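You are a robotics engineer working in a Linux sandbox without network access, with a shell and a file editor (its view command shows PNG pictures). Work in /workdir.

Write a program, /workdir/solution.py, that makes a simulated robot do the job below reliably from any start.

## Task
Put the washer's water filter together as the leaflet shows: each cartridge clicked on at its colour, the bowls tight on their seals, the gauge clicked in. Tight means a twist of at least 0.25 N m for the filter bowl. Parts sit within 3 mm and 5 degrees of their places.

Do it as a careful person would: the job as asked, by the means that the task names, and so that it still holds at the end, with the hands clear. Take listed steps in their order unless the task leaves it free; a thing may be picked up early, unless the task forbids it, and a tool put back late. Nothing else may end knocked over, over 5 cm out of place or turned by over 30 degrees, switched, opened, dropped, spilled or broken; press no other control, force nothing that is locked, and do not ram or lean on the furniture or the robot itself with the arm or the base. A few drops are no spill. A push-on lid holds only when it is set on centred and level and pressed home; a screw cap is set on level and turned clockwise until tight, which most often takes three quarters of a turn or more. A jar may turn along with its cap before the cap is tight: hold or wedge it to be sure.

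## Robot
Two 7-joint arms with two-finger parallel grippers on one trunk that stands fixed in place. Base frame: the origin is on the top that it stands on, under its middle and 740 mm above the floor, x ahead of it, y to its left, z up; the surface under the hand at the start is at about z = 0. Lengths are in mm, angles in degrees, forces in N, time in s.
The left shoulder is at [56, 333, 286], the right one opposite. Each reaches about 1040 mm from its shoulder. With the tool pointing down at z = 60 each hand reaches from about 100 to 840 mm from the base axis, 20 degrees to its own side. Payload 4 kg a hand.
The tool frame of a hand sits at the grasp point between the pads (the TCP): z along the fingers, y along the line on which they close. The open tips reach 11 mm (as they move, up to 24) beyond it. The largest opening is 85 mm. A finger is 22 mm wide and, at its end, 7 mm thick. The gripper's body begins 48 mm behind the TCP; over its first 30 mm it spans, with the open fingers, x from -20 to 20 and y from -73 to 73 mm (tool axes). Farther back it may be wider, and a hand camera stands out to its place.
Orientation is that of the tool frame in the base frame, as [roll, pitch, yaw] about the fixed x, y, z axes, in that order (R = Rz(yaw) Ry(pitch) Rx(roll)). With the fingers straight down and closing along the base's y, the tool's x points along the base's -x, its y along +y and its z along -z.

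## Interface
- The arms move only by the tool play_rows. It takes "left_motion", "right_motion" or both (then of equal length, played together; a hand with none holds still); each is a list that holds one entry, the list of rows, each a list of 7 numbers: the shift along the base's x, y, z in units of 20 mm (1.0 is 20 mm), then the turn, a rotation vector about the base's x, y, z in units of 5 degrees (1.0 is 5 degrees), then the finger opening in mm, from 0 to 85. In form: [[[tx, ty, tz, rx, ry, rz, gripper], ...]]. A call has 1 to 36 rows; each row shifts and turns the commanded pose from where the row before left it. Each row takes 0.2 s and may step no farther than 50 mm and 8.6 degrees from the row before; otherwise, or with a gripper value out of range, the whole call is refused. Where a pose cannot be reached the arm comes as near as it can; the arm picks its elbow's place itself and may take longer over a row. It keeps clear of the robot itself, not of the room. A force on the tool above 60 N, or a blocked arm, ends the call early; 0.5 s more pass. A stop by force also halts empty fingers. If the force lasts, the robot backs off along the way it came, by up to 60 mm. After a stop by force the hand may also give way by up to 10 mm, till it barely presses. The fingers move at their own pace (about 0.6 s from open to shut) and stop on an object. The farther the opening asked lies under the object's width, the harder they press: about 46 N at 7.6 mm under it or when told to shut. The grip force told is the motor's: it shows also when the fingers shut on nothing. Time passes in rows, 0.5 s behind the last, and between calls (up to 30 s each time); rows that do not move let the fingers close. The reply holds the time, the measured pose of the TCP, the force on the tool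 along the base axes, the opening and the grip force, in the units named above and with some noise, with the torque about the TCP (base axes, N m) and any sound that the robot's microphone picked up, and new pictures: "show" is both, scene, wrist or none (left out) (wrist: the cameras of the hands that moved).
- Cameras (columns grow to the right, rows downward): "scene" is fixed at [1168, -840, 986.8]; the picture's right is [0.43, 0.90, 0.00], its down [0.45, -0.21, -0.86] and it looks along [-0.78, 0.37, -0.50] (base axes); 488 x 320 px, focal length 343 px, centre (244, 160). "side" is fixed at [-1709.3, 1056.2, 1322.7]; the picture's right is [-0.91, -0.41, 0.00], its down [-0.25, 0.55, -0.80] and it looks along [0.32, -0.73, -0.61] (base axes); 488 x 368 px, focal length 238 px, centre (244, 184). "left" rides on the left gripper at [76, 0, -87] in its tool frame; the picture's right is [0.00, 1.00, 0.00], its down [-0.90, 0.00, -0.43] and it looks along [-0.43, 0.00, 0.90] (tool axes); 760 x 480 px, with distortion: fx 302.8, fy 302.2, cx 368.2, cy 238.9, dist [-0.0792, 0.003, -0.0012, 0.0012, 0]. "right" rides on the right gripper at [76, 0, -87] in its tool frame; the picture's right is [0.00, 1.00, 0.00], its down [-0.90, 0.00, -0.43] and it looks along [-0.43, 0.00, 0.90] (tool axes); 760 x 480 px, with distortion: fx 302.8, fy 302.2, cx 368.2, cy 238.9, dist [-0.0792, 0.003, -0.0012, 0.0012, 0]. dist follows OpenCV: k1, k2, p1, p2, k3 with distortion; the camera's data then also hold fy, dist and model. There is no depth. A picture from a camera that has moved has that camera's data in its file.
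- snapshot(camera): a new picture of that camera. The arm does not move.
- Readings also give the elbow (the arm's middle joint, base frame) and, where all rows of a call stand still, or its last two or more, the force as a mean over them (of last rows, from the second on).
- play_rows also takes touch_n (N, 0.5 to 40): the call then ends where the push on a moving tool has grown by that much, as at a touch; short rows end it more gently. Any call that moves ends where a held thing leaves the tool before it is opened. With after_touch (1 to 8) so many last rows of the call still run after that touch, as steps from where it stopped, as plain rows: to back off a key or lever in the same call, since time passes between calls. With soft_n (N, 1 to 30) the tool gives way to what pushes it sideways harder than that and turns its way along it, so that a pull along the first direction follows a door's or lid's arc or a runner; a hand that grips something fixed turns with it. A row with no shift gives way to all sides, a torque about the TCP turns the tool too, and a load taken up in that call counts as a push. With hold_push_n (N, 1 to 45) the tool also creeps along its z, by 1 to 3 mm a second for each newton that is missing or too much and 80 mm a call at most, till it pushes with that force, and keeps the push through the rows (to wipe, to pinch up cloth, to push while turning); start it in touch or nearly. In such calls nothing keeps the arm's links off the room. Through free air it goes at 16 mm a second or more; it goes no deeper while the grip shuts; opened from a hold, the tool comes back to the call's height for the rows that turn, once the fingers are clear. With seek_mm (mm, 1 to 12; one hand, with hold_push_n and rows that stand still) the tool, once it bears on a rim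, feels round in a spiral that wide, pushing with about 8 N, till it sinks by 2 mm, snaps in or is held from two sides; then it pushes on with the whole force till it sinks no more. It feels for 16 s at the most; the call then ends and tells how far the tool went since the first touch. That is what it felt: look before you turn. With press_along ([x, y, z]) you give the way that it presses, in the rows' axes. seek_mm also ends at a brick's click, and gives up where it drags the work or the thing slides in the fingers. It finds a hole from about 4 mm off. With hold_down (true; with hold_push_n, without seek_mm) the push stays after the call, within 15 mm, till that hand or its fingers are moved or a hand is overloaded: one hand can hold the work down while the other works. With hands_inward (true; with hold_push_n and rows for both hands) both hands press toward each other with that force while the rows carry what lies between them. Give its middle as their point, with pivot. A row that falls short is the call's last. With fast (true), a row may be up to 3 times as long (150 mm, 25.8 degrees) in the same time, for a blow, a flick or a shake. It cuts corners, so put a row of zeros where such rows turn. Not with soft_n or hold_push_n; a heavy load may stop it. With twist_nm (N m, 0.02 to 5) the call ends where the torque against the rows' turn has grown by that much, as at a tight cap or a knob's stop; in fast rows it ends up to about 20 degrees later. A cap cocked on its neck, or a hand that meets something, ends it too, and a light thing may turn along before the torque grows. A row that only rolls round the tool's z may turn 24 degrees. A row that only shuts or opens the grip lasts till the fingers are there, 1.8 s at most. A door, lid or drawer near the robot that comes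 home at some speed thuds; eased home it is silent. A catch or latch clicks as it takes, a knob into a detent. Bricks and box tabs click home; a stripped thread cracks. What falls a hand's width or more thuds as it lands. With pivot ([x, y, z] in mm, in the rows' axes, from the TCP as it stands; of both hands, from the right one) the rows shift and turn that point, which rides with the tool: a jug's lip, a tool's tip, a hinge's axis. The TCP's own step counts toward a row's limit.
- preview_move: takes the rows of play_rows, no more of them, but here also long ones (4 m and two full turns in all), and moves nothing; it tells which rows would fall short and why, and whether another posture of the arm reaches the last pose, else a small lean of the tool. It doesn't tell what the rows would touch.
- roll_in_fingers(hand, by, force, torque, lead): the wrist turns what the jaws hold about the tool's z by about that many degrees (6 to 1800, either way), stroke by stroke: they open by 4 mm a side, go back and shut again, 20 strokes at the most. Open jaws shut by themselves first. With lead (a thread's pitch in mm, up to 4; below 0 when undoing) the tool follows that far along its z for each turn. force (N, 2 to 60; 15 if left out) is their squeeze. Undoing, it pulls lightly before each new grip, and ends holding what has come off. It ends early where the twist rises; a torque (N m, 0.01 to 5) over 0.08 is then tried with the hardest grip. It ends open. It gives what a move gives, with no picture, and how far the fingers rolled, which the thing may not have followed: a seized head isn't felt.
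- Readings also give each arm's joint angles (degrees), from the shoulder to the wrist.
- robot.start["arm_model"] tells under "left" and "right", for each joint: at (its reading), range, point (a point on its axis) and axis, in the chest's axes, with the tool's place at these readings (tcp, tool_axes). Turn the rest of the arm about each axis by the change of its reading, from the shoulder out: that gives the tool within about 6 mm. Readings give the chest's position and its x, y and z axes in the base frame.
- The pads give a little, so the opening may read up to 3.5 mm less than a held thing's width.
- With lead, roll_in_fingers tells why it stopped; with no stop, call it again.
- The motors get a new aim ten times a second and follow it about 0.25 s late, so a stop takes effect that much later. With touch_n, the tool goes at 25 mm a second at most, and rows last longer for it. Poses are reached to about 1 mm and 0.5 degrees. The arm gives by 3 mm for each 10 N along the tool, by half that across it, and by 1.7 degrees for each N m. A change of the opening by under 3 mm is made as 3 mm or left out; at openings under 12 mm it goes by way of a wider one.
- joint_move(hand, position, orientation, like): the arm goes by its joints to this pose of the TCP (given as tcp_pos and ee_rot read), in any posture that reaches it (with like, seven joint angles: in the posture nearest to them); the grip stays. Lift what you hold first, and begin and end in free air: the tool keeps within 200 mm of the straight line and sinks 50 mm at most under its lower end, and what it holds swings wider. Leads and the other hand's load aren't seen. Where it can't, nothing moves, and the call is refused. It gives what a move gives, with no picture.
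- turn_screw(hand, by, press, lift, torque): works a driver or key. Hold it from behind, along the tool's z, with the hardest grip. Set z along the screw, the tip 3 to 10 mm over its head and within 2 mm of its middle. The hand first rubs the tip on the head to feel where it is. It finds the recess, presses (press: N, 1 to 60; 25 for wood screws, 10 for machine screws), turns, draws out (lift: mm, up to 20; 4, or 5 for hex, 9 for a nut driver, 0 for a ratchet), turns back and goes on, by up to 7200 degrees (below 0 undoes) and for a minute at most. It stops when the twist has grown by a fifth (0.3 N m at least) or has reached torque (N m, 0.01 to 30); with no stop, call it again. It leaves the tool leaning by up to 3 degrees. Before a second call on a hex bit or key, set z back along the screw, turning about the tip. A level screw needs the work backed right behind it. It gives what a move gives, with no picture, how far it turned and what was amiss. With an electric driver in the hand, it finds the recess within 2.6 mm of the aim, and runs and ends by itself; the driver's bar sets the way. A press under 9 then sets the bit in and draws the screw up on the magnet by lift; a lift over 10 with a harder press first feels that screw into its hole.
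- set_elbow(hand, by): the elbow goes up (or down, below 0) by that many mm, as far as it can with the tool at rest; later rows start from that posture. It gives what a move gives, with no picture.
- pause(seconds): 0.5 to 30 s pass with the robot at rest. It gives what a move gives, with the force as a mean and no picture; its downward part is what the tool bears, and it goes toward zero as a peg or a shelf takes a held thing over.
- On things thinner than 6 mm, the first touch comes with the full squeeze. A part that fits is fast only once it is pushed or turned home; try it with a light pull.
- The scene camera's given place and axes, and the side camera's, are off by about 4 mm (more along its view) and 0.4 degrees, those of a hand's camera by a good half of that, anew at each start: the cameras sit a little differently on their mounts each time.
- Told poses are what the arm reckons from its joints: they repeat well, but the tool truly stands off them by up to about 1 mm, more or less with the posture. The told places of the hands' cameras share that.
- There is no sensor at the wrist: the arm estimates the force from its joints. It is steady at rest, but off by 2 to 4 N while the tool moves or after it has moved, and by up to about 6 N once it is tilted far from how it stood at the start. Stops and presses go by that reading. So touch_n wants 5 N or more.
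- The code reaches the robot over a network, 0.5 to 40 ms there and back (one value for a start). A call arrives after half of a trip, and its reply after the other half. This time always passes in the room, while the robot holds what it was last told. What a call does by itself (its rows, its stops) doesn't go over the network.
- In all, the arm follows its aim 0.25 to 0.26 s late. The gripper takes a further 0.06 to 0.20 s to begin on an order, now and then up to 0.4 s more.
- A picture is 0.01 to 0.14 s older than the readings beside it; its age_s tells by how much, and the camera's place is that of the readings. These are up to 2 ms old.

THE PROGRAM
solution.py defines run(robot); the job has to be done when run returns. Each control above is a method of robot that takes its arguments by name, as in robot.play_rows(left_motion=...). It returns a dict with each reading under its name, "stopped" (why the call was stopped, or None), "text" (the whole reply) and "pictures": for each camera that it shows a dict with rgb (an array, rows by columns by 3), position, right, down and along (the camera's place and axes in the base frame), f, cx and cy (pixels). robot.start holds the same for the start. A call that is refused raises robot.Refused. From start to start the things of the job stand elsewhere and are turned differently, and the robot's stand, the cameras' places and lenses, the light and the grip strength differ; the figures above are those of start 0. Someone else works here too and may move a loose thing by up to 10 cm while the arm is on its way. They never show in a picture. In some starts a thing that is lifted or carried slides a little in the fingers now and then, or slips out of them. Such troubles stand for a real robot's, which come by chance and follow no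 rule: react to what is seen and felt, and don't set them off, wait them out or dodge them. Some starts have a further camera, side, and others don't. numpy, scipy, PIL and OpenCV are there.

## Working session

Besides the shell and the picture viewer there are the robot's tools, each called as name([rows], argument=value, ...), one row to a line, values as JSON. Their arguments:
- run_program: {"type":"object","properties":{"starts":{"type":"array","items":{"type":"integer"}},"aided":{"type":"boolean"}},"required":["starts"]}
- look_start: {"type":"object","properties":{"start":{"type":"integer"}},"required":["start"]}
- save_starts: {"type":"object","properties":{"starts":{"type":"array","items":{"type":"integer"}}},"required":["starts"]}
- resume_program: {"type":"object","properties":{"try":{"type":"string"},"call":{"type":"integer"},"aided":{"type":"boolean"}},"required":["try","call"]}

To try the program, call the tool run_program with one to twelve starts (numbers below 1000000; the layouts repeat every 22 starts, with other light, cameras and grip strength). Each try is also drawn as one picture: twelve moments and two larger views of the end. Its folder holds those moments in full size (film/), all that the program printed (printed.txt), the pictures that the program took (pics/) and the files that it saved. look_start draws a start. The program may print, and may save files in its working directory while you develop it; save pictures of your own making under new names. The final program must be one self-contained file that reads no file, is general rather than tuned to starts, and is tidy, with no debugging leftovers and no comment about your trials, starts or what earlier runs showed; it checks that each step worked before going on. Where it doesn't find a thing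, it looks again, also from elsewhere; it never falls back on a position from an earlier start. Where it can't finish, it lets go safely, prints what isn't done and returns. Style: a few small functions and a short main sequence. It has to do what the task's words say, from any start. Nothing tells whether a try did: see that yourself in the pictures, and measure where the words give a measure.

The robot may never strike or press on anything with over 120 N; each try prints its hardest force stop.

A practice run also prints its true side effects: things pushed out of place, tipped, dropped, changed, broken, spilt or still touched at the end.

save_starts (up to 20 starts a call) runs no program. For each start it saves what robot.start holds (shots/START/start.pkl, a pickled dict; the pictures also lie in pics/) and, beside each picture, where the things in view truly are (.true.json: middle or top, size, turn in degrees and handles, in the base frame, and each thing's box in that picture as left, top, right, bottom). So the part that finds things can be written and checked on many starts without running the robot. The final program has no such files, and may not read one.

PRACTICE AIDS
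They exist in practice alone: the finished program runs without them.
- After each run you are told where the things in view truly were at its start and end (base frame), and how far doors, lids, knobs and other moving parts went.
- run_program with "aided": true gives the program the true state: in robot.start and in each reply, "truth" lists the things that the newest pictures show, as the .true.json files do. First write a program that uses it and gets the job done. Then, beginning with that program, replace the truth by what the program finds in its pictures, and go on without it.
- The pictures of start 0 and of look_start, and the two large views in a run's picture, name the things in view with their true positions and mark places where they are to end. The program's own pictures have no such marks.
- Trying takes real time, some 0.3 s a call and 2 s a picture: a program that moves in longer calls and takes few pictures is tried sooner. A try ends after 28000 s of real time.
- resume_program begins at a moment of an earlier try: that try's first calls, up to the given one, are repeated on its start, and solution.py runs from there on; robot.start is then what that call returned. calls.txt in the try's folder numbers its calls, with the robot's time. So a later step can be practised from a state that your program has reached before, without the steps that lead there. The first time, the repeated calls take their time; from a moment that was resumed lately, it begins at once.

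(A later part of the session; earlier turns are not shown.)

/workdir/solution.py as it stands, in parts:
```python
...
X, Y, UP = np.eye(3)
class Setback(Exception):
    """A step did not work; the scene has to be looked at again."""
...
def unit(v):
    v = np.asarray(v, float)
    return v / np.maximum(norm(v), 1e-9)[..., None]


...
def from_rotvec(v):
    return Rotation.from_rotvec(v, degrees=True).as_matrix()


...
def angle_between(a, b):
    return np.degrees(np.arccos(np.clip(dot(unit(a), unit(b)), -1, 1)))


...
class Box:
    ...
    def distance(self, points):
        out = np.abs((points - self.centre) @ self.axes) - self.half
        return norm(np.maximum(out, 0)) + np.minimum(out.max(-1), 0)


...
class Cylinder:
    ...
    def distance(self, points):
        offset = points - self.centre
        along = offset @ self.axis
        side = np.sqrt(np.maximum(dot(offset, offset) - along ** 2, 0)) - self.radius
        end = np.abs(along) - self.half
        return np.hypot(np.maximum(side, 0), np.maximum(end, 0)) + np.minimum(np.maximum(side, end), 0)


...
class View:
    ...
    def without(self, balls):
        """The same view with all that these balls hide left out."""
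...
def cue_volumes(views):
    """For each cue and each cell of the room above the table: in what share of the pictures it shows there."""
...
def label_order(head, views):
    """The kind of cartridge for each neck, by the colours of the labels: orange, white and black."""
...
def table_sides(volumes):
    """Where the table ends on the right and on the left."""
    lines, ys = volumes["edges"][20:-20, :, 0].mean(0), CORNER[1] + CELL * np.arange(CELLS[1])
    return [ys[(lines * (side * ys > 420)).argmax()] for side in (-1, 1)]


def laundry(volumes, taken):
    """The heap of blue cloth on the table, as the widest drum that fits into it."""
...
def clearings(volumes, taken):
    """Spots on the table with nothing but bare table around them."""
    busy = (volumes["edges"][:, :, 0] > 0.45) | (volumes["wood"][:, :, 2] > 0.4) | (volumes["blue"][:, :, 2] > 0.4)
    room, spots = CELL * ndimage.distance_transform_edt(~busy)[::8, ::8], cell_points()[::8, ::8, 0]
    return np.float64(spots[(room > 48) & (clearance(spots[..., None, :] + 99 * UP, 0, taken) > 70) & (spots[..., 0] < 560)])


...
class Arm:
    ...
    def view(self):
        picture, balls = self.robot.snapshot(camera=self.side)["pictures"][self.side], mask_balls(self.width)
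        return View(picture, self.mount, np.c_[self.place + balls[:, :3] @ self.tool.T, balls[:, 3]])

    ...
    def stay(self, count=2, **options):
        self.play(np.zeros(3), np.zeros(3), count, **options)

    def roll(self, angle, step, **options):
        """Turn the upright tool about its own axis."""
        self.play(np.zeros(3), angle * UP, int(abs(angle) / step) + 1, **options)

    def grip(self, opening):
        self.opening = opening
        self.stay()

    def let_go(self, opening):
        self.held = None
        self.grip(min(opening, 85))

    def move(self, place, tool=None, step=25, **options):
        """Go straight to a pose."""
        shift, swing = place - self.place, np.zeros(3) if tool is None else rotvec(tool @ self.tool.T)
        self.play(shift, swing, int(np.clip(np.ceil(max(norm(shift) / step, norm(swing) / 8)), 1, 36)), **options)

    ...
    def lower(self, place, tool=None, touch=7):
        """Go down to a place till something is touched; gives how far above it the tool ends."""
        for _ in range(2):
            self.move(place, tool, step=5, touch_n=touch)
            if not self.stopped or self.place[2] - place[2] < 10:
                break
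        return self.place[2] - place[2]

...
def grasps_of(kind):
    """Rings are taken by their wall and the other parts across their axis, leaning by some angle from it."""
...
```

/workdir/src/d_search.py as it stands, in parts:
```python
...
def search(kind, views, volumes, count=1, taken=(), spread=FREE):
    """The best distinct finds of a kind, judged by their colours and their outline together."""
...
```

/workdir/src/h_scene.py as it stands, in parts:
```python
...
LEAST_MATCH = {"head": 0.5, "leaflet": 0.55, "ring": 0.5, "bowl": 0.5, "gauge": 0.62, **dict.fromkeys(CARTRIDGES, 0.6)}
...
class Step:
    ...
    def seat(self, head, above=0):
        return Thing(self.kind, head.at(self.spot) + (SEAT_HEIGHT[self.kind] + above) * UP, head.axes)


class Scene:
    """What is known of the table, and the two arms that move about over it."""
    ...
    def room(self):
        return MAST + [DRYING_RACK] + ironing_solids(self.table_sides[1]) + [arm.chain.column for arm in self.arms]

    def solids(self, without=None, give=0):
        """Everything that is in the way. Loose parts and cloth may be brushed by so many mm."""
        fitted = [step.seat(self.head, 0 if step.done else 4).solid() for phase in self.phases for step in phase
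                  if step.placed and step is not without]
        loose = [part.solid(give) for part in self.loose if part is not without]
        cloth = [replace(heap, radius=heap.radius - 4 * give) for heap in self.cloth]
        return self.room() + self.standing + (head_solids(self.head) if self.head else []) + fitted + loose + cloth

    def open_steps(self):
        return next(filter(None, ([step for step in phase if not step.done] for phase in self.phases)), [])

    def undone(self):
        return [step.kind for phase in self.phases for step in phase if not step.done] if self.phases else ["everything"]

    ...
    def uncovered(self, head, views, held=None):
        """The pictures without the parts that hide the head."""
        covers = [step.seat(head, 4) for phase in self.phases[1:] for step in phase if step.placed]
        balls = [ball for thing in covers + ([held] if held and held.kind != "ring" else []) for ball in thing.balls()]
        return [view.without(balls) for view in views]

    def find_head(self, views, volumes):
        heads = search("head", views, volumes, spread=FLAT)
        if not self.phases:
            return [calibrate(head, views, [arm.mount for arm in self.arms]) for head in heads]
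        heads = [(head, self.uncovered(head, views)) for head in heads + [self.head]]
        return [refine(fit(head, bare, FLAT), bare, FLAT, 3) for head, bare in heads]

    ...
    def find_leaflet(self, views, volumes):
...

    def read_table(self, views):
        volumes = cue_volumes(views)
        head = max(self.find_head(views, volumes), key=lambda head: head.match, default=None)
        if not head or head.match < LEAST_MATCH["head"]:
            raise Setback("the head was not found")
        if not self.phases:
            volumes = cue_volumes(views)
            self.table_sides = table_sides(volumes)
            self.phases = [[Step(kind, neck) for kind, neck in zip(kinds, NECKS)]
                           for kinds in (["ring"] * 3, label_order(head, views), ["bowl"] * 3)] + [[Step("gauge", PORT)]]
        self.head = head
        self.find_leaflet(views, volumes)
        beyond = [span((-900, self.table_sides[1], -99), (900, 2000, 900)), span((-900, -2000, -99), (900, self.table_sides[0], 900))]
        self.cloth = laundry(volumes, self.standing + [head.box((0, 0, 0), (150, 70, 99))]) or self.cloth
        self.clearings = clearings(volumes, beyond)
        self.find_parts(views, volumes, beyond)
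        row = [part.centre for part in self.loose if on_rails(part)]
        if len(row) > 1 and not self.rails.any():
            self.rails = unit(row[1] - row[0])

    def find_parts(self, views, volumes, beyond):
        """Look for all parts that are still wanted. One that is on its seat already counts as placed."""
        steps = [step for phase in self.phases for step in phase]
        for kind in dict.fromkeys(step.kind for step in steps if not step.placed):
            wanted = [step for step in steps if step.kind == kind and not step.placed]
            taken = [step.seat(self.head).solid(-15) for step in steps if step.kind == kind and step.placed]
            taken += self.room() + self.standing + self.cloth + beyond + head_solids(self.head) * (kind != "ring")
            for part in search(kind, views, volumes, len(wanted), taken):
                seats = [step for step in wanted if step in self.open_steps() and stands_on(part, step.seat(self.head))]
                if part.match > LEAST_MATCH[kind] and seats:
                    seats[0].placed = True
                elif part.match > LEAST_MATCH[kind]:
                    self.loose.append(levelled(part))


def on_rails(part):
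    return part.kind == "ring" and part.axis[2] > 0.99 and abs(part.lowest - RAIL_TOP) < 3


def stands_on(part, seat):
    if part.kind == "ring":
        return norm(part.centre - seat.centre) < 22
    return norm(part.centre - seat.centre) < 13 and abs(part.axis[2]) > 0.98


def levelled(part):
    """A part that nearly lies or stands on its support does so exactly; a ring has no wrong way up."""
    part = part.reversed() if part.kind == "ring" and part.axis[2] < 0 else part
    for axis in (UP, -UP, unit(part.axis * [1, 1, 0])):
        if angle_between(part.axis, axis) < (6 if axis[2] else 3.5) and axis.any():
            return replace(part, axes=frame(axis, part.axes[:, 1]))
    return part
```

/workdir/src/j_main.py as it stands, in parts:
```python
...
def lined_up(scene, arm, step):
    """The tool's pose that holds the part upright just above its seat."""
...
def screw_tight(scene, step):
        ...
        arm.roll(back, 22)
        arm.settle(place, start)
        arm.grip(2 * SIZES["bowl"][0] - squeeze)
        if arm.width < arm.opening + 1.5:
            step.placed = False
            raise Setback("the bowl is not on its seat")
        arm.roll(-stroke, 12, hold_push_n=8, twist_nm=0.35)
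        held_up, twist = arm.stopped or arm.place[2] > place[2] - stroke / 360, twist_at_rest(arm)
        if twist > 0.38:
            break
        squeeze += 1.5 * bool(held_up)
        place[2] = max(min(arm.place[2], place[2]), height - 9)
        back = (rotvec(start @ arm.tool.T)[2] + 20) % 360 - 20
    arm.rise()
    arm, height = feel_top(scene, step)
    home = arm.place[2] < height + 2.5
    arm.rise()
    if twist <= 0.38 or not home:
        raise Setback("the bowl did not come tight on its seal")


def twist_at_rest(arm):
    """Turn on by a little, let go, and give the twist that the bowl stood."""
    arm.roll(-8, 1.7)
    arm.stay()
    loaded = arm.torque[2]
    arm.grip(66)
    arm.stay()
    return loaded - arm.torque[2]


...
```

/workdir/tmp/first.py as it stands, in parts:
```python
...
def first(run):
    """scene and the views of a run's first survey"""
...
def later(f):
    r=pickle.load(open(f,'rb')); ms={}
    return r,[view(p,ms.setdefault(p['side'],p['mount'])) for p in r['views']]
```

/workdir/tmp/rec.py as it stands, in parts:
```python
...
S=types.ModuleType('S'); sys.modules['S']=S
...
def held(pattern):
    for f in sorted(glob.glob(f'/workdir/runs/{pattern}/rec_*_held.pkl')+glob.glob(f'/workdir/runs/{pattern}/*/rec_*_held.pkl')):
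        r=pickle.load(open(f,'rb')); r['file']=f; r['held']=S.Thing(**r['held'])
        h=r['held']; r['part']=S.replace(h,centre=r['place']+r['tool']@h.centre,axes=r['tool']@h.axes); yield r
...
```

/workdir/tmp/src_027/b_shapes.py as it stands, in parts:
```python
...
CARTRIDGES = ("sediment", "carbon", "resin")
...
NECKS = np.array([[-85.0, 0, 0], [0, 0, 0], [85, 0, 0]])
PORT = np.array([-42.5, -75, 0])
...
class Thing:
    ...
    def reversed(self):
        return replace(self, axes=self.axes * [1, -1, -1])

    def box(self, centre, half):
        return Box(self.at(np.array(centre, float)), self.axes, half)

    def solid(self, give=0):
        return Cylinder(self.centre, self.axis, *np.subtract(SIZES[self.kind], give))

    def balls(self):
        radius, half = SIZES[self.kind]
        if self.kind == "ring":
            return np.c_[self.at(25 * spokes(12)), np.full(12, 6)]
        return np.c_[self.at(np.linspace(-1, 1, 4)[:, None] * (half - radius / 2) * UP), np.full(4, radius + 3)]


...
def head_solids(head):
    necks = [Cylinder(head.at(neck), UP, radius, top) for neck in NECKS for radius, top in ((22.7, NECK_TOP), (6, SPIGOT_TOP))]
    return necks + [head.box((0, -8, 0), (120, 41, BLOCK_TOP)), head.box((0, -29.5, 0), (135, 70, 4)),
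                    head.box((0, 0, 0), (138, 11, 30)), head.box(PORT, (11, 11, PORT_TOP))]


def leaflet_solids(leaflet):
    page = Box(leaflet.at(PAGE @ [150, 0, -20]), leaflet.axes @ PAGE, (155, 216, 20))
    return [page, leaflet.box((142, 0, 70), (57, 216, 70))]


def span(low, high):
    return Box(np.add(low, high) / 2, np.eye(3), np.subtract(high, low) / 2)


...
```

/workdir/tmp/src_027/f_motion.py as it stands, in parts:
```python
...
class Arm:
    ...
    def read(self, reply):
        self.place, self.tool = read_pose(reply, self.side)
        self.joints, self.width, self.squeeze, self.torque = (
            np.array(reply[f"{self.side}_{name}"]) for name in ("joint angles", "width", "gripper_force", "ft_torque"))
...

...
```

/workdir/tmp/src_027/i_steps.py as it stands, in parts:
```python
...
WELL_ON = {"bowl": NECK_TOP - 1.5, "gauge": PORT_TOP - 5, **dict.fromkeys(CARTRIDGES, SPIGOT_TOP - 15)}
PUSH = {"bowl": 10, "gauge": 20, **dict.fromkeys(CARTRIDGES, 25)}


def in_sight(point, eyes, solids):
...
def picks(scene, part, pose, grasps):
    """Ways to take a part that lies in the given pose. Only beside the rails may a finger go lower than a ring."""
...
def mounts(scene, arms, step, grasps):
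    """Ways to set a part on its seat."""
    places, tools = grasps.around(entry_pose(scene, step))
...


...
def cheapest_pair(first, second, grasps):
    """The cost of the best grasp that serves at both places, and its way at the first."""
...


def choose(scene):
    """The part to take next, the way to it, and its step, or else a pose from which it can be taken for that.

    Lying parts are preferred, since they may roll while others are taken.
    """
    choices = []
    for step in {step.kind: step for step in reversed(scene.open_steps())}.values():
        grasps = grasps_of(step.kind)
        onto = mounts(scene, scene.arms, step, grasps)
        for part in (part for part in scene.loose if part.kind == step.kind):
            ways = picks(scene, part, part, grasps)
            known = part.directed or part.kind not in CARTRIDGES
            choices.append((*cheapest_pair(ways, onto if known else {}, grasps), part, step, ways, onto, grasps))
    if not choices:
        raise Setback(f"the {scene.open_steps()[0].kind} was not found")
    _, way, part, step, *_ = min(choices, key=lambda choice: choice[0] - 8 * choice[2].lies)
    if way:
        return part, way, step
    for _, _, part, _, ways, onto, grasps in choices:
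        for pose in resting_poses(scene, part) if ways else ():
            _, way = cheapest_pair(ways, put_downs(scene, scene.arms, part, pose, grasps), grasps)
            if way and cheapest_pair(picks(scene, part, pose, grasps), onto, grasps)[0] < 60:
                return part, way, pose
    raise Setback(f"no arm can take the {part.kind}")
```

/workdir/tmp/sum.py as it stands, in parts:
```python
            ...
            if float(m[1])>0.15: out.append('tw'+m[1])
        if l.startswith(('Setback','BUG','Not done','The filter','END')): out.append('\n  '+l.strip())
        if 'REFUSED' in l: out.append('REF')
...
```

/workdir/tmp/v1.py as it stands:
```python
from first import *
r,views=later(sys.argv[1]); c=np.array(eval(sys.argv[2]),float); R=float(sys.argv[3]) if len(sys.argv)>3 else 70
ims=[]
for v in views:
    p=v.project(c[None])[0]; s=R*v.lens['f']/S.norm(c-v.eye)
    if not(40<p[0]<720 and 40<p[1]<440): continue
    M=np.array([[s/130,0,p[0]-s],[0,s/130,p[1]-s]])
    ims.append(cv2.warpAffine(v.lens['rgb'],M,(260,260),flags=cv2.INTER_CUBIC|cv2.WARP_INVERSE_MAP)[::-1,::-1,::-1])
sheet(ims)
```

View /workdir/tmp/o.png

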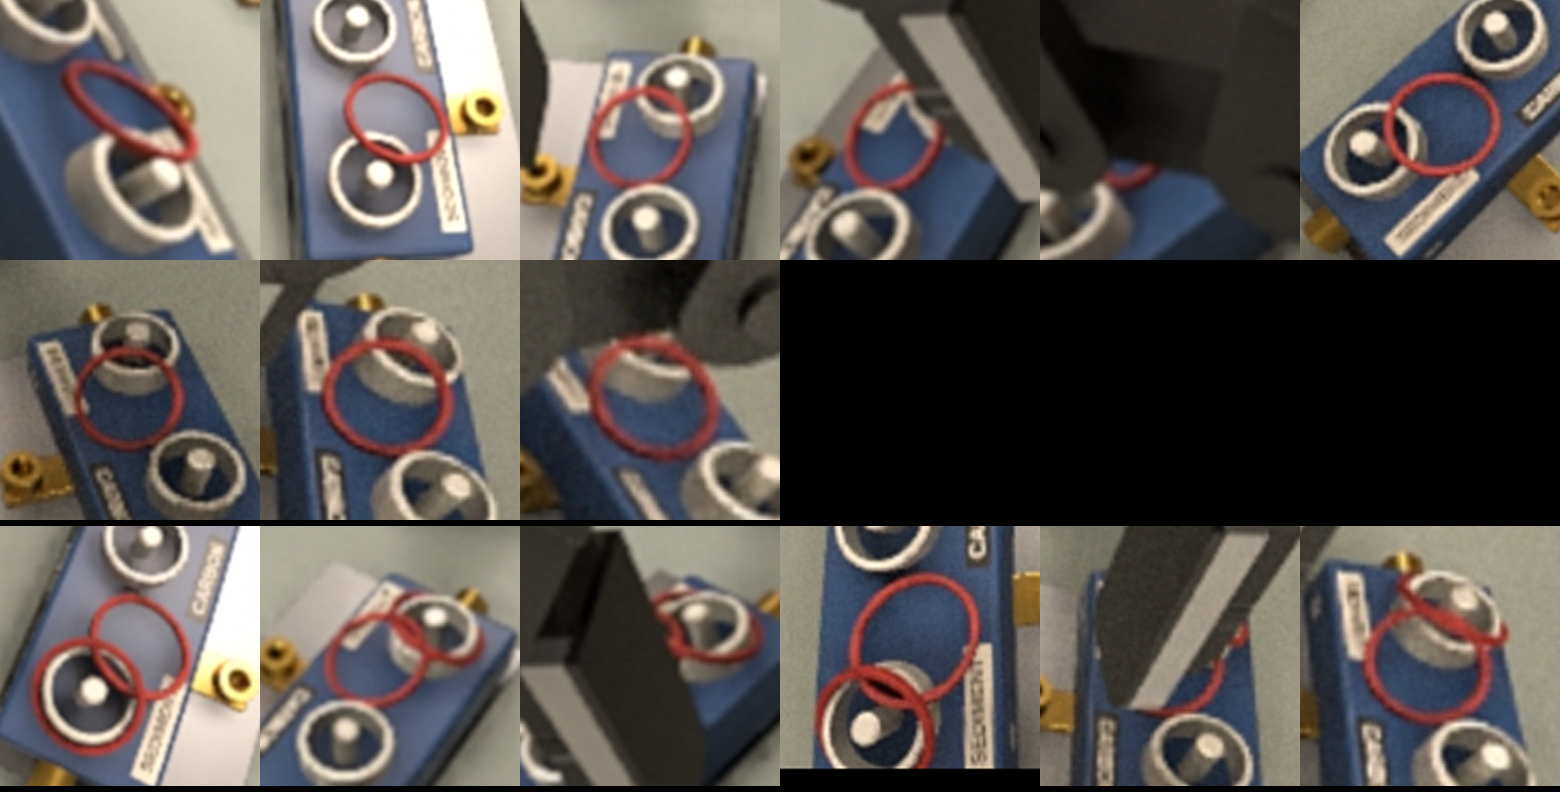

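```bash
cd /workdir; f=runs/028_start48/printed.txt; m=$(grep -n "twist 1.14" $f | head -1 | cut -d: -f1); sed -n "$((m-46)),$((m))p" $f | grep -vE "r[0-9]+o66 " | cut -c1-130;  f=runs/028_start13/printed.txt; m=$(grep -n "twist 1.16" $f | head -1 | cut -d: -f1); sed -n "$((m-18)),$((m))p" $f | cut -c1-130; f=runs/028_start44/printed.txt; m=$(grep -n "== press_home .* carbon" $f | head -1 | cut -d: -f1); sed -n "$((m-5)),$((m+10))p" $f | cut -c1-330 | grep -E "seek|hold|touc7"; grep -E "hold45" $f | cut -c1-150
```

```text
  #492 rows[0.0, 0.0, 0.0]r0o50 r t1114 p[274.4, 24.8, 129.7] F[-2.6, 0.5, 2.5] Tz0.22 w54.1/18.0  
  #493 rows[0.0, 0.0, 0.0]r270o50 hold8 twis0.35 r t1123 p[274.4, 24.6, 127.1] F[-3.4, -2.6, 6.7] Tz0.34 w54.1/17.9  
  #494 rows[0.0, 0.0, 0.0]r8o50 r t1124 p[274.4, 24.6, 127.1] F[-2.9, -2.3, 5.7] Tz0.28 w54.1/18.3  
  #495 rows[0.0, 0.0, 0.0]r0o50 r t1125 p[274.4, 24.5, 127.0] F[-3.7, -2.0, 6.7] Tz0.34 w54.1/18.0  
   > twist 0.03 []
  #502 rows[0.0, 0.0, 0.0]r0o50 r t1135 p[274.8, 24.7, 125.9] F[-3.6, -1.7, 3.2] Tz0.14 w54.4/22.9  
  #503 rows[0.0, 0.0, 0.0]r270o50 hold8 twis0.35 r t1147 p[274.9, 26.5, 123.0] F[-0.7, 0.6, 1.1] Tz0.22 w54.4/22.1   the torque gr
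  #504 rows[0.0, 0.0, 0.0]r8o50 r t1148 p[274.7, 25.1, 123.1] F[-3.4, -0.2, 0.7] Tz0.28 w54.4/22.3  
  #505 rows[0.0, 0.0, 0.0]r0o50 r t1149 p[274.8, 25.2, 123.0] F[-3.7, -1.4, 2.4] Tz0.45 w54.4/22.6  
   > twist 0.33 []
  #510 rows[0.0, 0.0, 0.0]r0o49 r t1158 p[274.1, 25.0, 126.4] F[-0.6, -2.4, 3.0] Tz-0.09 w53.1/22.4  
  #511 rows[0.0, 0.0, 0.0]r270o49 hold8 twis0.35 r t1159 p[273.8, 25.1, 126.1] F[-2.6, 0.4, 3.8] Tz-0.54 w53.1/22.1   the torque g
  #512 rows[0.0, 0.0, 0.0]r8o49 r t1160 p[273.7, 25.3, 125.9] F[-1.6, 0.2, 1.8] Tz1.0 w54.1/24.4  
  #513 rows[0.0, 0.0, 0.0]r0o49 r t1161 p[273.6, 25.4, 125.8] F[-2.7, 0.3, 1.8] Tz0.53 w54.1/24.6  
   > twist 0.32 []
  #518 rows[0.0, 0.0, 0.0]r0o48 r t1166 p[274.5, 24.5, 126.3] F[0.2, -3.3, 3.2] Tz-0.17 w53.1/27.8  
  #519 rows[0.0, 0.0, 0.0]r270o48 hold8 twis0.35 r t1167 p[274.3, 24.6, 126.0] F[-0.6, -1.3, 0.8] Tz-0.52 w53.1/27.0   the torque 
  #520 rows[0.0, 0.0, 0.0]r8o48 r t1168 p[274.0, 24.9, 125.8] F[-4.1, -0.8, 2.6] Tz1.04 w54.1/29.6  
  #521 rows[0.0, 0.0, 0.0]r0o48 r t1170 p[274.0, 24.8, 125.8] F[-3.0, -0.3, 2.4] Tz0.52 w54.1/29.9  
   > twist 0.33 []
  #526 rows[0.0, 0.0, 0.0]r0o46 r t1175 p[274.6, 24.4, 126.7] F[-3.1, -3.1, 5.5] Tz-0.03 w53.1/45.5  
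  #527 rows[0.0, 0.0, 0.0]r270o46 hold8 twis0.35 r t1176 p[274.3, 24.2, 126.3] F[-3.6, -2.9, 4.5] Tz-0.87 w53.8/44.7   the torque 
  #528 rows[0.0, 0.0, 0.0]r8o46 r t1177 p[273.7, 24.2, 126.0] F[-2.7, -3.1, 1.9] Tz1.52 w53.8/45.4  
  #529 rows[0.0, 0.0, 0.0]r0o46 r t1178 p[273.9, 24.2, 126.0] F[-3.5, -2.2, 2.4] Tz1.41 w53.8/45.7  
   > twist 1.14 []
  #510 rows[0.3, 0.4, -0.6]r0o66 r t1129 p[317.4, -43.0, 126.4] F[0.2, 1.0, 2.0] Tz0.02 w67.0/0.0  
  #511 rows[0.0, 0.0, 0.0]r0o49 r t1130 p[317.3, -42.9, 126.5] F[-0.2, 0.9, 4.2] Tz-0.01 w53.6/22.1  
  #512 rows[0.0, 0.0, 0.0]r270o49 hold8 twis0.35 r t1131 p[318.0, -42.5, 126.3] F[-1.9, 0.9, 1.3] Tz-0.52 w53.3/21.8   the torque 
  #513 rows[0.0, 0.0, 0.0]r8o49 r t1133 p[318.0, -42.8, 126.2] F[1.5, -0.7, 2.8] Tz0.75 w53.6/24.2  
  #514 rows[0.0, 0.0, 0.0]r0o49 r t1134 p[317.9, -43.0, 126.1] F[1.1, -2.6, 2.1] Tz0.03 w53.6/24.7  
  #515 rows[0.0, 0.0, 0.0]r0o66 r t1135 p[317.9, -42.9, 126.2] F[-1.0, -0.5, 1.2] Tz-0.14 w65.9/0.2  
  #516 rows[0.0, 0.0, 0.0]r0o66 r t1136 p[317.9, -43.0, 126.1] F[-0.9, -0.5, 1.2] Tz-0.15 w65.9/0.1  
   > twist 0.18 []
  #517 rows[0.0, 0.0, 0.0]r12o66 r t1137 p[316.9, -42.8, 127.1] F[-2.5, 1.6, 1.1] Tz-0.2 w65.9/0.1  
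  #518 rows[-0.1, -0.2, -1.0]r0o66 r t1137 p[317.6, -43.1, 125.2] F[-0.6, 1.5, 1.6] Tz-0.13 w65.9/0.1  
  #519 rows[-0.8, 0.1, 0.9]r0o66 r t1138 p[317.6, -42.6, 126.2] F[-1.3, 1.6, 1.8] Tz-0.03 w65.9/0.1  
  #520 rows[-0.8, -0.4, -0.1]r0o66 r t1139 p[316.2, -43.0, 126.3] F[-1.5, 2.1, 1.9] Tz-0.06 w65.9/0.2  
  #521 rows[0.0, 0.0, 0.0]r0o48 r t1140 p[317.2, -43.7, 126.8] F[2.8, 1.0, 1.2] Tz-0.26 w54.0/36.3  
  #522 rows[0.0, 0.0, 0.0]r270o48 hold8 twis0.35 r t1141 p[317.2, -43.7, 126.7] F[1.6, 0.9, 1.1] Tz-0.35 w53.6/34.7   the torque g
  #523 rows[0.0, 0.0, 0.0]r8o48 r t1143 p[316.9, -44.1, 126.6] F[0.1, -3.2, 4.2] Tz1.23 w53.3/34.9  
  #524 rows[0.0, 0.0, 0.0]r0o48 r t1144 p[317.0, -44.0, 126.6] F[-1.4, -1.6, 3.5] Tz1.1 w53.3/35.2  
  #525 rows[0.0, 0.0, 0.0]r0o66 r t1145 p[317.3, -43.6, 126.7] F[0.2, 0.7, 3.3] Tz-0.06 w65.9/0.0  
  #526 rows[0.0, 0.0, 0.0]r0o66 r t1146 p[317.3, -43.6, 126.6] F[0.2, 0.7, 3.3] Tz-0.06 w65.9/0.0  
   > twist 1.16 []
  #241 rows[-0.4, -0.1, -15.4]r0o0 touc7 l t591 p[231.9, -63.4, 130.6] F[-0.1, 0.4, -1.2] Tz0.12 w32.0/42.7  
  #242 rows[0.0, 0.0, 0.0]r0o0 hold8 l t594 p[230.6, -64.8, 116.8] F[-0.3, -1.3, 5.8] Tz0.18 w32.0/42.5  
  #243 rows[0.0, 0.0, 0.0]r0o0 hold25 seek5 l t598 p[230.2, -66.3, 102.6] F[1.8, 1.2, 0.8] Tz0.14 w32.0/43.2   it sank and bears again, or is held from two sides; the com the left tool went since the first touch: [-0.1, -1.3, -14.3] heard: snap
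  #251 rows[0.0, -0.5, -45.4]r0o0 touc7 l t613 p[221.1, -75.1, 138.6] F[-1.1, -0.5, 1.5] Tz0.07 w0.0/33.9   the force on the tool changed by as much as was asked; the 
  #252 rows[0.0, 0.0, 0.0]r0o0 hold45 l t615 p[220.6, -75.3, 138.2] F[-2.8, 10.5, 44.6] Tz0.11 w0.0/32.8  
  #159 rows[0.0, 0.0, 0.0]r0o0 hold45 l t357 p[269.4, -145.9, 138.5] F[-3.4, 8.8, 45.2] Tz-0.02 w0.0/32.8   heard: snap
  #252 rows[0.0, 0.0, 0.0]r0o0 hold45 l t615 p[220.6, -75.3, 138.2] F[-2.8, 10.5, 44.6] Tz0.11 w0.0/32.8  
  #293 rows[0.0, 0.0, 0.0]r0o0 hold45 r t691 p[174.0, -4.4, 137.7] F[1.7, -9.4, 44.4] Tz-0.01 w0.0/33.0   heard: snap
  #598 rows[0.0, 0.0, 0.0]r0o0 hold45 l t1388 p[133.3, -79.8, 69.8] F[-1.4, 12.6, 44.8] Tz0.12 w0.0/33.0   heard: snap
```

```bash
cd /workdir && cat > tmp/tw.py <<'E'
import re,glob,numpy as np
rows=[]
for f in sorted(glob.glob('runs/02[3-9]*/printed.txt')):
    L=open(f).read().split('\n')
    for i,l in enumerate(L):
        if '> twist' in l:
            T=[float(re.search(r'Tz(\S+)',x)[1]) for x in L[i-4:i]]; z=float(re.search(r'p\[\S+ \S+ (\S+)\]',L[i-3])[1]); st='torque grew' in L[i-5]
            F=float(re.search(r' w\S+/(\S+)',L[i-4])[1])
            nxt=next(x for x in L[i+1:] if '> twist' in x or x.startswith('==') or not x)
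            rows.append((z,T[0]-T[3],T[1]-T[3],st,F,'twist' not in nxt))
r=np.array(rows); np.set_printoptions(precision=2,suppress=True,linewidth=200)
free=r[r[:,0]>128.2]; print(len(r),'free',len(free),np.percentile(free[:,1],[0,1,50,95,99,100]),np.percentile(free[:,2],[0,1,50,95,99,100]),'stopped',free[:,3].sum())
print(free[free[:,1]>0.2])
s=r[(r[:,0]<=128.2)&(np.maximum(r[:,1],r[:,2])>0.15)]
print(' '.join('%.2f/%.2f%s@%d'%(a[1],a[2],'s'*int(a[3]),a[4]) for a in s[s[:,1].argsort()]))
E
python3 tmp/tw.py
```

```text
251 free 129 [-0.05 -0.05  0.04  0.09  0.99  1.13] [-0.04 -0.04  0.03  0.07  0.53  1.05] stopped 15.0
[[134.3    0.55   0.38   1.    23.3    0.  ]
 [134.4    0.69   0.32   1.    29.     0.  ]
 [134.6    1.13   1.05   1.    47.     1.  ]
 [128.4    1.11   0.59   1.    39.5    1.  ]]
0.13/0.26s@16 0.16/0.33s@22 0.17/0.02s@18 0.19/0.20s@18 0.21/0.07s@24 0.24/0.38s@17 0.26/-0.07s@37 0.27/0.52s@20 0.29/-0.06s@43 0.33/0.13s@19 0.33/0.07s@29 0.33/0.29s@18 0.36/0.38s@21 0.37/0.11s@21 0.37/0.01s@17 0.38/0.39@16 0.38/0.34s@18 0.39/0.25s@18 0.39/0.07s@24 0.40/0.05s@19 0.42/0.51s@38 0.42/0.03s@39 0.42/0.40s@17 0.43/0.15s@18 0.44/0.28@25 0.47/0.37s@18 0.47/0.38s@19 0.48/0.45s@20 0.48/0.48s@18 0.48/0.42s@19 0.49/0.41s@20 0.50/0.33s@18 0.52/0.53s@22 0.52/0.44s@18 0.52/0.25s@17 0.52/0.04s@47 0.53/0.47s@20 0.54/0.26s@18 0.56/0.42s@20 0.57/0.63s@19 0.57/0.61s@43 0.59/0.29s@24 0.59/0.00s@45 0.60/0.60s@18 0.61/0.22@17 0.63/0.05s@19 0.64/0.33s@45 0.64/0.49s@24 0.64/0.68s@18 0.64/0.51s@18 0.64/0.37s@22 0.64/0.60s@18 0.66/0.44s@39 0.66/0.35s@19 0.68/0.53s@21 0.68/0.04s@18 0.68/0.67s@24 0.68/0.67s@21 0.69/0.42s@20 0.70/0.63s@30 0.70/0.61s@21 0.72/0.49s@34 0.73/0.36s@19 0.74/0.72s@18 0.74/0.32s@22 0.76/0.72s@17 0.76/0.55s@37 0.77/0.34s@29 0.77/0.40s@18 0.77/0.70s@29 0.78/0.47s@41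 0.79/0.36s@19 0.79/0.32s@24 0.84/0.41s@20 0.84/0.61s@19 0.85/0.33s@29 0.86/0.43s@26 0.87/0.70s@21 0.89/0.46s@20 0.90/0.84s@21 0.90/0.18s@24 0.93/0.77s@19 1.00/0.72s@20 1.01/0.64s@22 1.13/0.86s@23 1.25/1.14s@45 1.29/1.16s@34
```

```bash
cd /workdir && python3 - <<'E'
import re,glob
for f in sorted(glob.glob('runs/0[12]*/printed.txt')):
    L=open(f).read().split('\n'); t0=0; k=0
    for i,l in enumerate(L):
        if re.search(r'rows\[0.0, 0.0, 0.0\]r0o0 . t',l) and 'pick_up' in ph: t0=int(re.search(r' t(\d+)',l)[1]); k+=1
        if l.startswith('=='): ph=l
        if 'slipped out' in l:
            p=L[i-1]; print(f[5:-12],l[13:22],'lift',k,'held %ds'%(int(re.search(r' t(\d+)',p)[1])-t0),re.sub(r' F\[.*?\] Tz\S+','',p)[:100].strip(),'thud' in p)
E
```

```text
018_start25 gauge sli lift 11 held 6s #643 jm l t1272 p[207.5, -94.7, 195.2] w0.0/35.2 q[62, 44, -28, 72, 23, 92, 5] dq20  the held thin False
018_start3 gauge sli lift 11 held 9s #641 jm l t1204 p[5.8, -112.7, 442.6] w0.0/34.2 q[-148, -61, 75, 70, 13, 91, 18] dq36  the held th True
018_start9 gauge sli lift 11 held 3s #681 jm l t1298 p[177.9, -193.8, 215.6] w0.0/33.9 q[-139, -52, 101, 85, 61, 84, -12] dq32  the hel False
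021_start30 ring slip lift 4 held 1s #156 rows[0.0, 0.0, 107.7]r0o0 r t403 p[243.3, 367.1, 98.9] w0.0/34.0   the held thing left the to False
021_start30 ring slip lift 5 held 1s #628 rows[0.0, 0.0, 106.4]r0o0 l t1862 p[277.4, 385.4, 81.3] w0.0/32.1   the held thing left the t False
024_start28 ring slip lift 1 held 10s #47 jm l t143 p[240.0, 9.0, 161.9] w0.0/35.1 q[89, 22, 35, 113, -13, 51, -28] dq14  the held thing True
024_start31 sediment  lift 5 held 4s #179 jm l t406 p[343.8, 50.0, 148.2] w0.0/29.1 q[-8, 62, -75, 92, 31, 76, 96] dq6  the held thing True
024_start31 carbon sl lift 6 held 1s #235 rows[0.0, 0.0, 109.1]r0o0 l t570 p[394.5, 266.2, 120.7] w0.0/30.0   the held thing left the t False
024_start32 carbon sl lift 4 held 6s #124 jm r t286 p[279.6, 121.2, 201.8] w0.0/30.1 q[25, 49, -62, 78, 28, 75, 84] dq50  the held thin True
024_start32 carbon sl lift 5 held 10s #189 jm r t471 p[189.4, -80.8, 197.8] w0.0/29.7 q[24, 30, 1, 116, -35, 78, -38] dq18  the held thi True
024_start32 resin sli lift 6 held 1s #248 rows[0.0, 0.0, 109.6]r0o0 r t648 p[407.9, 155.7, 139.5] w0.0/19.3   the held thing left the t False
024_start32 bowl slip lift 12 held 2s #522 rows[0.0, 0.0, 109.6]r0o0 r t1252 p[324.7, -375.9, 117.6] w14.7/2.7   the held thing left the False
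024_start47 ring slip lift 1 held 5s #55 jm r t168 p[247.3, 111.3, 180.7] w0.0/38.4 q[43, 35, -38, 91, 22, 62, -8] dq52  the held thing True
027_start12 ring slip lift 1 held 11s #53 rows[0.6, -0.3, -106.3]r0o0 touc7 r t174 p[311.1, -39.8, 128.8] w0.0/34.5   the held thing lef False
027_start13 carbon sl lift 4 held 2s #120 rows[0.0, 0.0, 109.4]r0o0 r t282 p[289.9, 293.4, 121.8] w0.0/30.3   the held thing left the t False
027_start14 ring slip lift 2 held 4s #77 jm r t197 p[269.2, 224.6, 176.7] w0.0/38.7 q[55, 47, -28, 64, 20, 72, -5] dq12  the held thing True
027_start15 ring slip lift 3 held 4s #95 jm r t228 p[307.5, 239.5, 187.3] w0.0/32.5 q[49, 53, -41, 56, 31, 78, -36] dq35  the held thin True
028_start44 sediment  lift 5 held 4s #174 jm l t389 p[342.7, 166.2, 148.4] w0.0/35.1 q[80, 33, 27, 116, 26, 58, -124] dq31  the held th True
028_start69 ring slip lift 1 held 15s #65 rows[0.7, 1.4, 0.0]r1o0 r t193 p[212.5, 38.2, 93.4] w0.0/34.4 False
```

```bash
cd /workdir && cp -r src tmp/src_028 && python3 - <<'E'
def sub(p,*pairs):
    s=open(p).read()
    for a,b in pairs:
        assert s.count(a)==1,(p,a,s.count(a)); s=s.replace(a,b)
    open(p,'w').write(s)
sub('src/j_main.py',('''    arm.roll(-8, 1.7)
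    arm.stay()
    loaded = arm.torque[2]
    arm.grip(66)
    arm.stay()
    return loaded - arm.torque[2]''','''    arm.roll(-6, 1.7)
    loaded = arm.torque[2]
    arm.stay()
    loaded = max(loaded, arm.torque[2])
    arm.grip(66)
    arm.stay()
    return loaded - arm.torque[2]'''),('if twist > 0.38:','if twist > TIGHT:'),('if twist <= 0.38 or','if twist <= TIGHT or'))
sub('src/i_steps.py',('''PUSH = {"bowl": 10, "gauge": 20, **dict.fromkeys(CARTRIDGES, 25)}
''','''PUSH = {"bowl": 10, "gauge": 20, **dict.fromkeys(CARTRIDGES, 25)}
TIGHT = 0.42
'''),('''    Lying parts are preferred, since they may roll while others are taken.
    """
    choices = []
    for step in {step.kind: step for step in reversed(scene.open_steps())}.values():
        grasps = grasps_of(step.kind)
        onto = mounts(scene, scene.arms, step, grasps)
        for part in (part for part in scene.loose if part.kind == step.kind):
            ways = picks(scene, part, part, grasps)
            known = part.directed or part.kind not in CARTRIDGES
            choices.append((*cheapest_pair(ways, onto if known else {}, grasps), part, step, ways, onto, grasps))
''','''    A part that has fallen onto the head goes first. Lying parts are preferred, since they may roll while others are taken.
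    """
    steps, choices = {step.kind: step for step in reversed(scene.open_steps())}, []
    parts = [part for part in scene.loose if part.kind in steps]
    parts = [part for part in parts if around_head(scene.head).distance(part.centre) < 0] or parts
    for step in (steps[kind] for kind in dict.fromkeys(part.kind for part in parts)):
        grasps = grasps_of(step.kind)
        onto = mounts(scene, scene.arms, step, grasps)
        for part in (part for part in parts if part.kind == step.kind):
            ways = picks(scene, part, part, grasps)
            known = part.directed or part.kind not in CARTRIDGES
            choices.append((*cheapest_pair(ways, onto if known else {}, grasps), part, step, ways, onto, grasps))
'''))
sub('src/b_shapes.py',('''def leaflet_solids(''','''def around_head(head):
    return head.box((0, -15, 0), (150, 85, 150))


def leaflet_solids('''))
s=open('src/h_scene.py').read()
old=s[s.index('    def read_table(self, views):'):s.index('def on_rails(part):')]
new='''    def read_table(self, views):
        head = max(self.find_head(views, cue_volumes(views)), key=lambda head: head.match, default=None)
        if not head or head.match < LEAST_MATCH["head"]:
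            raise Setback("the head was not found")
        self.head = head
        views = [view.without([ball for part in self.fitted() for ball in part.balls()]) for view in views]
        volumes = cue_volumes(views)
        if not self.phases:
            self.table_sides = table_sides(volumes)
            self.phases = [[Step(kind, neck) for kind, neck in zip(kinds, NECKS)]
                           for kinds in (["ring"] * 3, label_order(head, views), ["bowl"] * 3)] + [[Step("gauge", PORT)]]
        self.find_leaflet(views, volumes)
        beyond = [span((-900, self.table_sides[1], -99), (900, 2000, 900)), span((-900, -2000, -99), (900, self.table_sides[0], 900))]
        self.cloth = laundry(volumes, self.standing + [around_head(head)]) or self.cloth
        self.clearings = clearings(volumes, beyond)
        self.find_parts(views, volumes, self.room() + self.standing + self.cloth + beyond)
        row = [part.centre for part in self.loose if on_rails(part)]
        if len(row) > 1 and not self.rails.any():
            self.rails = unit(row[1] - row[0])

    def find_parts(self, views, volumes, taken):
        """Look for all parts that are still wanted. One that is on its seat already counts as placed."""
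        steps = [step for step in chain(*self.phases) if not step.placed]
        for kind in dict.fromkeys(step.kind for step in steps):
            wanted = [step for step in steps if step.kind == kind]
            for part in search(kind, views, volumes, len(wanted), taken + head_solids(self.head) * (kind != "ring")):
                seats = [step for step in wanted if step in self.open_steps() and stands_on(part, step.seat(self.head))]
                if part.match > LEAST_MATCH[kind] and seats:
                    seats[0].placed = True
                elif part.match > LEAST_MATCH[kind]:
                    self.loose.append(levelled(part))


'''
sub('src/h_scene.py',(old,new),('''    def solids(self, without=None, give=0):
        """Everything that is in the way. Loose parts and cloth may be brushed by so many mm."""
        fitted = [step.seat(self.head, 0 if step.done else 4).solid() for phase in self.phases for step in phase
                  if step.placed and step is not without]
''','''    def fitted(self, without=None):
        return [step.seat(self.head, 0 if step.done else 4) for step in chain(*self.phases) if step.placed and step is not without]

    def solids(self, without=None, give=0):
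        """Everything that is in the way. Loose parts and cloth may be brushed by so many mm."""
        fitted = [part.solid() for part in self.fitted(without)]
'''),('''[step.kind for phase in self.phases for step in phase if not step.done] if''','''[step.kind for step in chain(*self.phases) if not step.done] if'''),
('''for phase in self.phases[1:] for step in phase if step.placed]''','''for step in chain(*self.phases[1:]) if step.placed]'''))
E
cat > exp/drop.py <<'E'


# practice only: let go of held parts on purpose
_D = {'rng': None, 'n': {}, 'plan': None}
def _drop(scene, arm, spread):
    rng = _D['rng']; kind = arm.held.kind
    shift = np.r_[rng.normal(size=2) * spread, 0]; tilt = from_rotvec(np.r_[rng.normal(size=2) * 6, 0])
    with suppress(Setback): arm.move(arm.place + shift, tilt @ arm.tool, touch_n=10)
    where = arm.part.centre
    arm.let_go(arm.width + (30 if kind != 'ring' else 14)); arm.stay(5)
    print('DROP', kind, _D['plan'], 'from', (where - scene.head.centre) @ scene.head.axes)
    raise Setback(f"the {kind} slipped out of the fingers")
_set_on, _bring = set_on, bring_to_entry
def set_on(scene, arm, step):
    if _D['rng'] is None: _D['rng'] = np.random.default_rng(int(abs(scene.head.centre[0]) * 1000) % 100000)
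    key = len(scene.undone()); n = _D['n'].get(key, 0); _D['plan'] = None
    if n < DROPS.get(step.kind, DROPS['cartridge']):
        _D['n'][key] = n + 1; _D['plan'] = _D['rng'].choice(['hover', 'wide', 'low'])
    return _set_on(scene, arm, step)
def bring_to_entry(scene, arm, step):
    if _D['plan'] == 'hover': _drop(scene, arm, 4)
    if _D['plan'] == 'wide': _drop(scene, arm, 30)
    if _D['plan'] == 'low':
        place, tool = lined_up(scene, arm, step); arm.lower(place + (70 if step.kind == 'bowl' else 22) * UP, tool); _drop(scene, arm, 8)
    return _bring(scene, arm, step)
DROPS = {'ring': 1, 'cartridge': 1, 'bowl': 1, 'gauge': 2}
E
cat > dev.sh <<'E'
#!/bin/sh
cat src/*.py exp/dev.py $@ > solution.py && python3 -c "import solution"
E
sed -i "s/if l.startswith(('Setback'/if l.startswith(('DROP','Setback'/" tmp/sum.py
./dev.sh exp/drop.py; cat > tmp/rs.py <<'E'
from first import *
def rescene(f):
    r,views=later(f); sc=S.Scene(Rb); sc.head=S.Thing(**r['head']); sc.phases=[[S.Step(**s) for s in p] for p in r['phases']]; sc.surveys=1
    m=re.search(r'== survey \d+s \[(\S+)\s+(\S+)\]',open(os.path.dirname(f)+'/printed.txt').read()); sc.table_sides=[float(m[1]),float(m[2])]
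    sc.views=views; sc.read_table(views); return r,sc
if __name__=='__main__':
  for f in sys.argv[1:]:
    r,sc=rescene(f); print(f[8:],'head %.2f'%sc.head.match,''.join('D' if s.done else 'p' if s.placed else '.' for p in sc.phases for s in p),*['%s %.2f %s t%.0f;'%(t.kind,t.match,t.centre.round(),S.angle_between(t.axis,S.UP)) for t in sc.loose],flush=True)
E
cd tmp; timeout 550 python3 rs.py ../runs/028_start69/rec_0220_survey.pkl ../runs/028_start13/*survey.pkl ../runs/028_start44/*survey.pkl ../runs/028_start48/*survey.pkl ../runs/027_start14/rec_0565_survey.pkl; cd ..; for s in 13 44 48; do grep -A9 "== survey" runs/028_start$s/printed.txt | tail -n 10 | grep "> [bg].* m" | cut -c1-60; done
```

```text
028_start69/rec_0220_survey.pkl head 0.86 p......... ring 1.00 [257. 331.  18.] t0; ring 0.83 [221.   1.  47.] t17; sediment 0.92 [352. 266.  46.] t0; carbon 0.90 [374. 330.  22.] t90; resin 0.95 [373. 136.  20.] t82; bowl 0.81 [ 342. -398.   36.] t90; bowl 0.81 [ 255. -345.   55.] t0; bowl 0.77 [ 368. -272.   54.] t0; gauge 0.81 [ 196. -314.   16.] t0;
028_start13/rec_0265_survey.pkl head 0.85 DDDDDD.... bowl 0.85 [ 263. -386.   34.] t90; bowl 0.83 [ 354. -394.   35.] t90; bowl 0.80 [ 394. -200.   26.] t90; gauge 0.82 [ 210. -245.   24.] t0;
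028_start44/rec_0217_survey.pkl head 0.85 DDD..D.... sediment 0.87 [333. 224.  24.] t90; carbon 0.88 [396. 332.  14.] t90; bowl 0.83 [ 315. -429.   35.] t90; bowl 0.87 [ 228. -399.   36.] t90; bowl 0.81 [ 301. -308.   35.] t90; gauge 0.76 [ 210. -285.   24.] t0;
028_start44/rec_0420_survey.pkl head 0.88 DDDDDDD... bowl 0.93 [ 225. -398.   35.] t90; bowl 0.72 [ 329. -226.   27.] t90; gauge 0.80 [ 210. -285.   24.] t0;
028_start48/rec_0126_survey.pkl head 0.86 D......... ring 0.94 [257. 267.  19.] t0; ring 0.91 [266. 339.  20.] t0; sediment 0.89 [468. 193.  16.] t90; carbon 0.90 [396. 318.  24.] t90; resin 0.92 [312. 179.  24.] t90; bowl 0.81 [ 375. -237.   34.] t90; bowl 0.83 [ 204. -360.   34.] t90; bowl 0.65 [ 416. -343.   26.] t90; gauge 0.82 [ 234. -229.   23.] t0;
028_start48/rec_0439_survey.pkl head 0.90 DDDDDDD... bowl 0.78 [ 385. -241.   32.] t82; bowl 0.65 [ 416. -342.   25.] t90; gauge 0.85 [ 234. -228.   24.] t0;
027_start14/rec_0565_survey.pkl head 0.88 DDDDDDp... bowl 0.86 [ 302. -187.   33.] t82; bowl 0.80 [ 278. -371.   53.] t0; gauge 0.77 [ 255. -299.   24.] t0;
   > bowl m0.85 at[ 262.6 -386.    34.4] tilt90.0 
   > bowl m0.83 at[ 353.6 -394.3   34.9] tilt90.0 
   > bowl m0.80 at[ 393.8 -199.9   26.1] tilt90.0 
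   > gauge m0.81 at[ 209.6 -244.8   24.2] tilt0.0 
   > bowl m0.93 at[ 224.5 -398.    35.3] tilt90.0 
   > bowl m0.70 at[ 329.5 -225.7   27.3] tilt90.0 
   > gauge m0.80 at[ 209.8 -285.4   24.4] tilt0.0 
   > bowl m0.78 at[ 385.  -241.3   32. ] tilt82.0 
   > bowl m0.65 at[ 416.3 -342.4   25.2] tilt90.0 
   > gauge m0.85 at[ 234.3 -228.3   23.6] tilt0.0 
```

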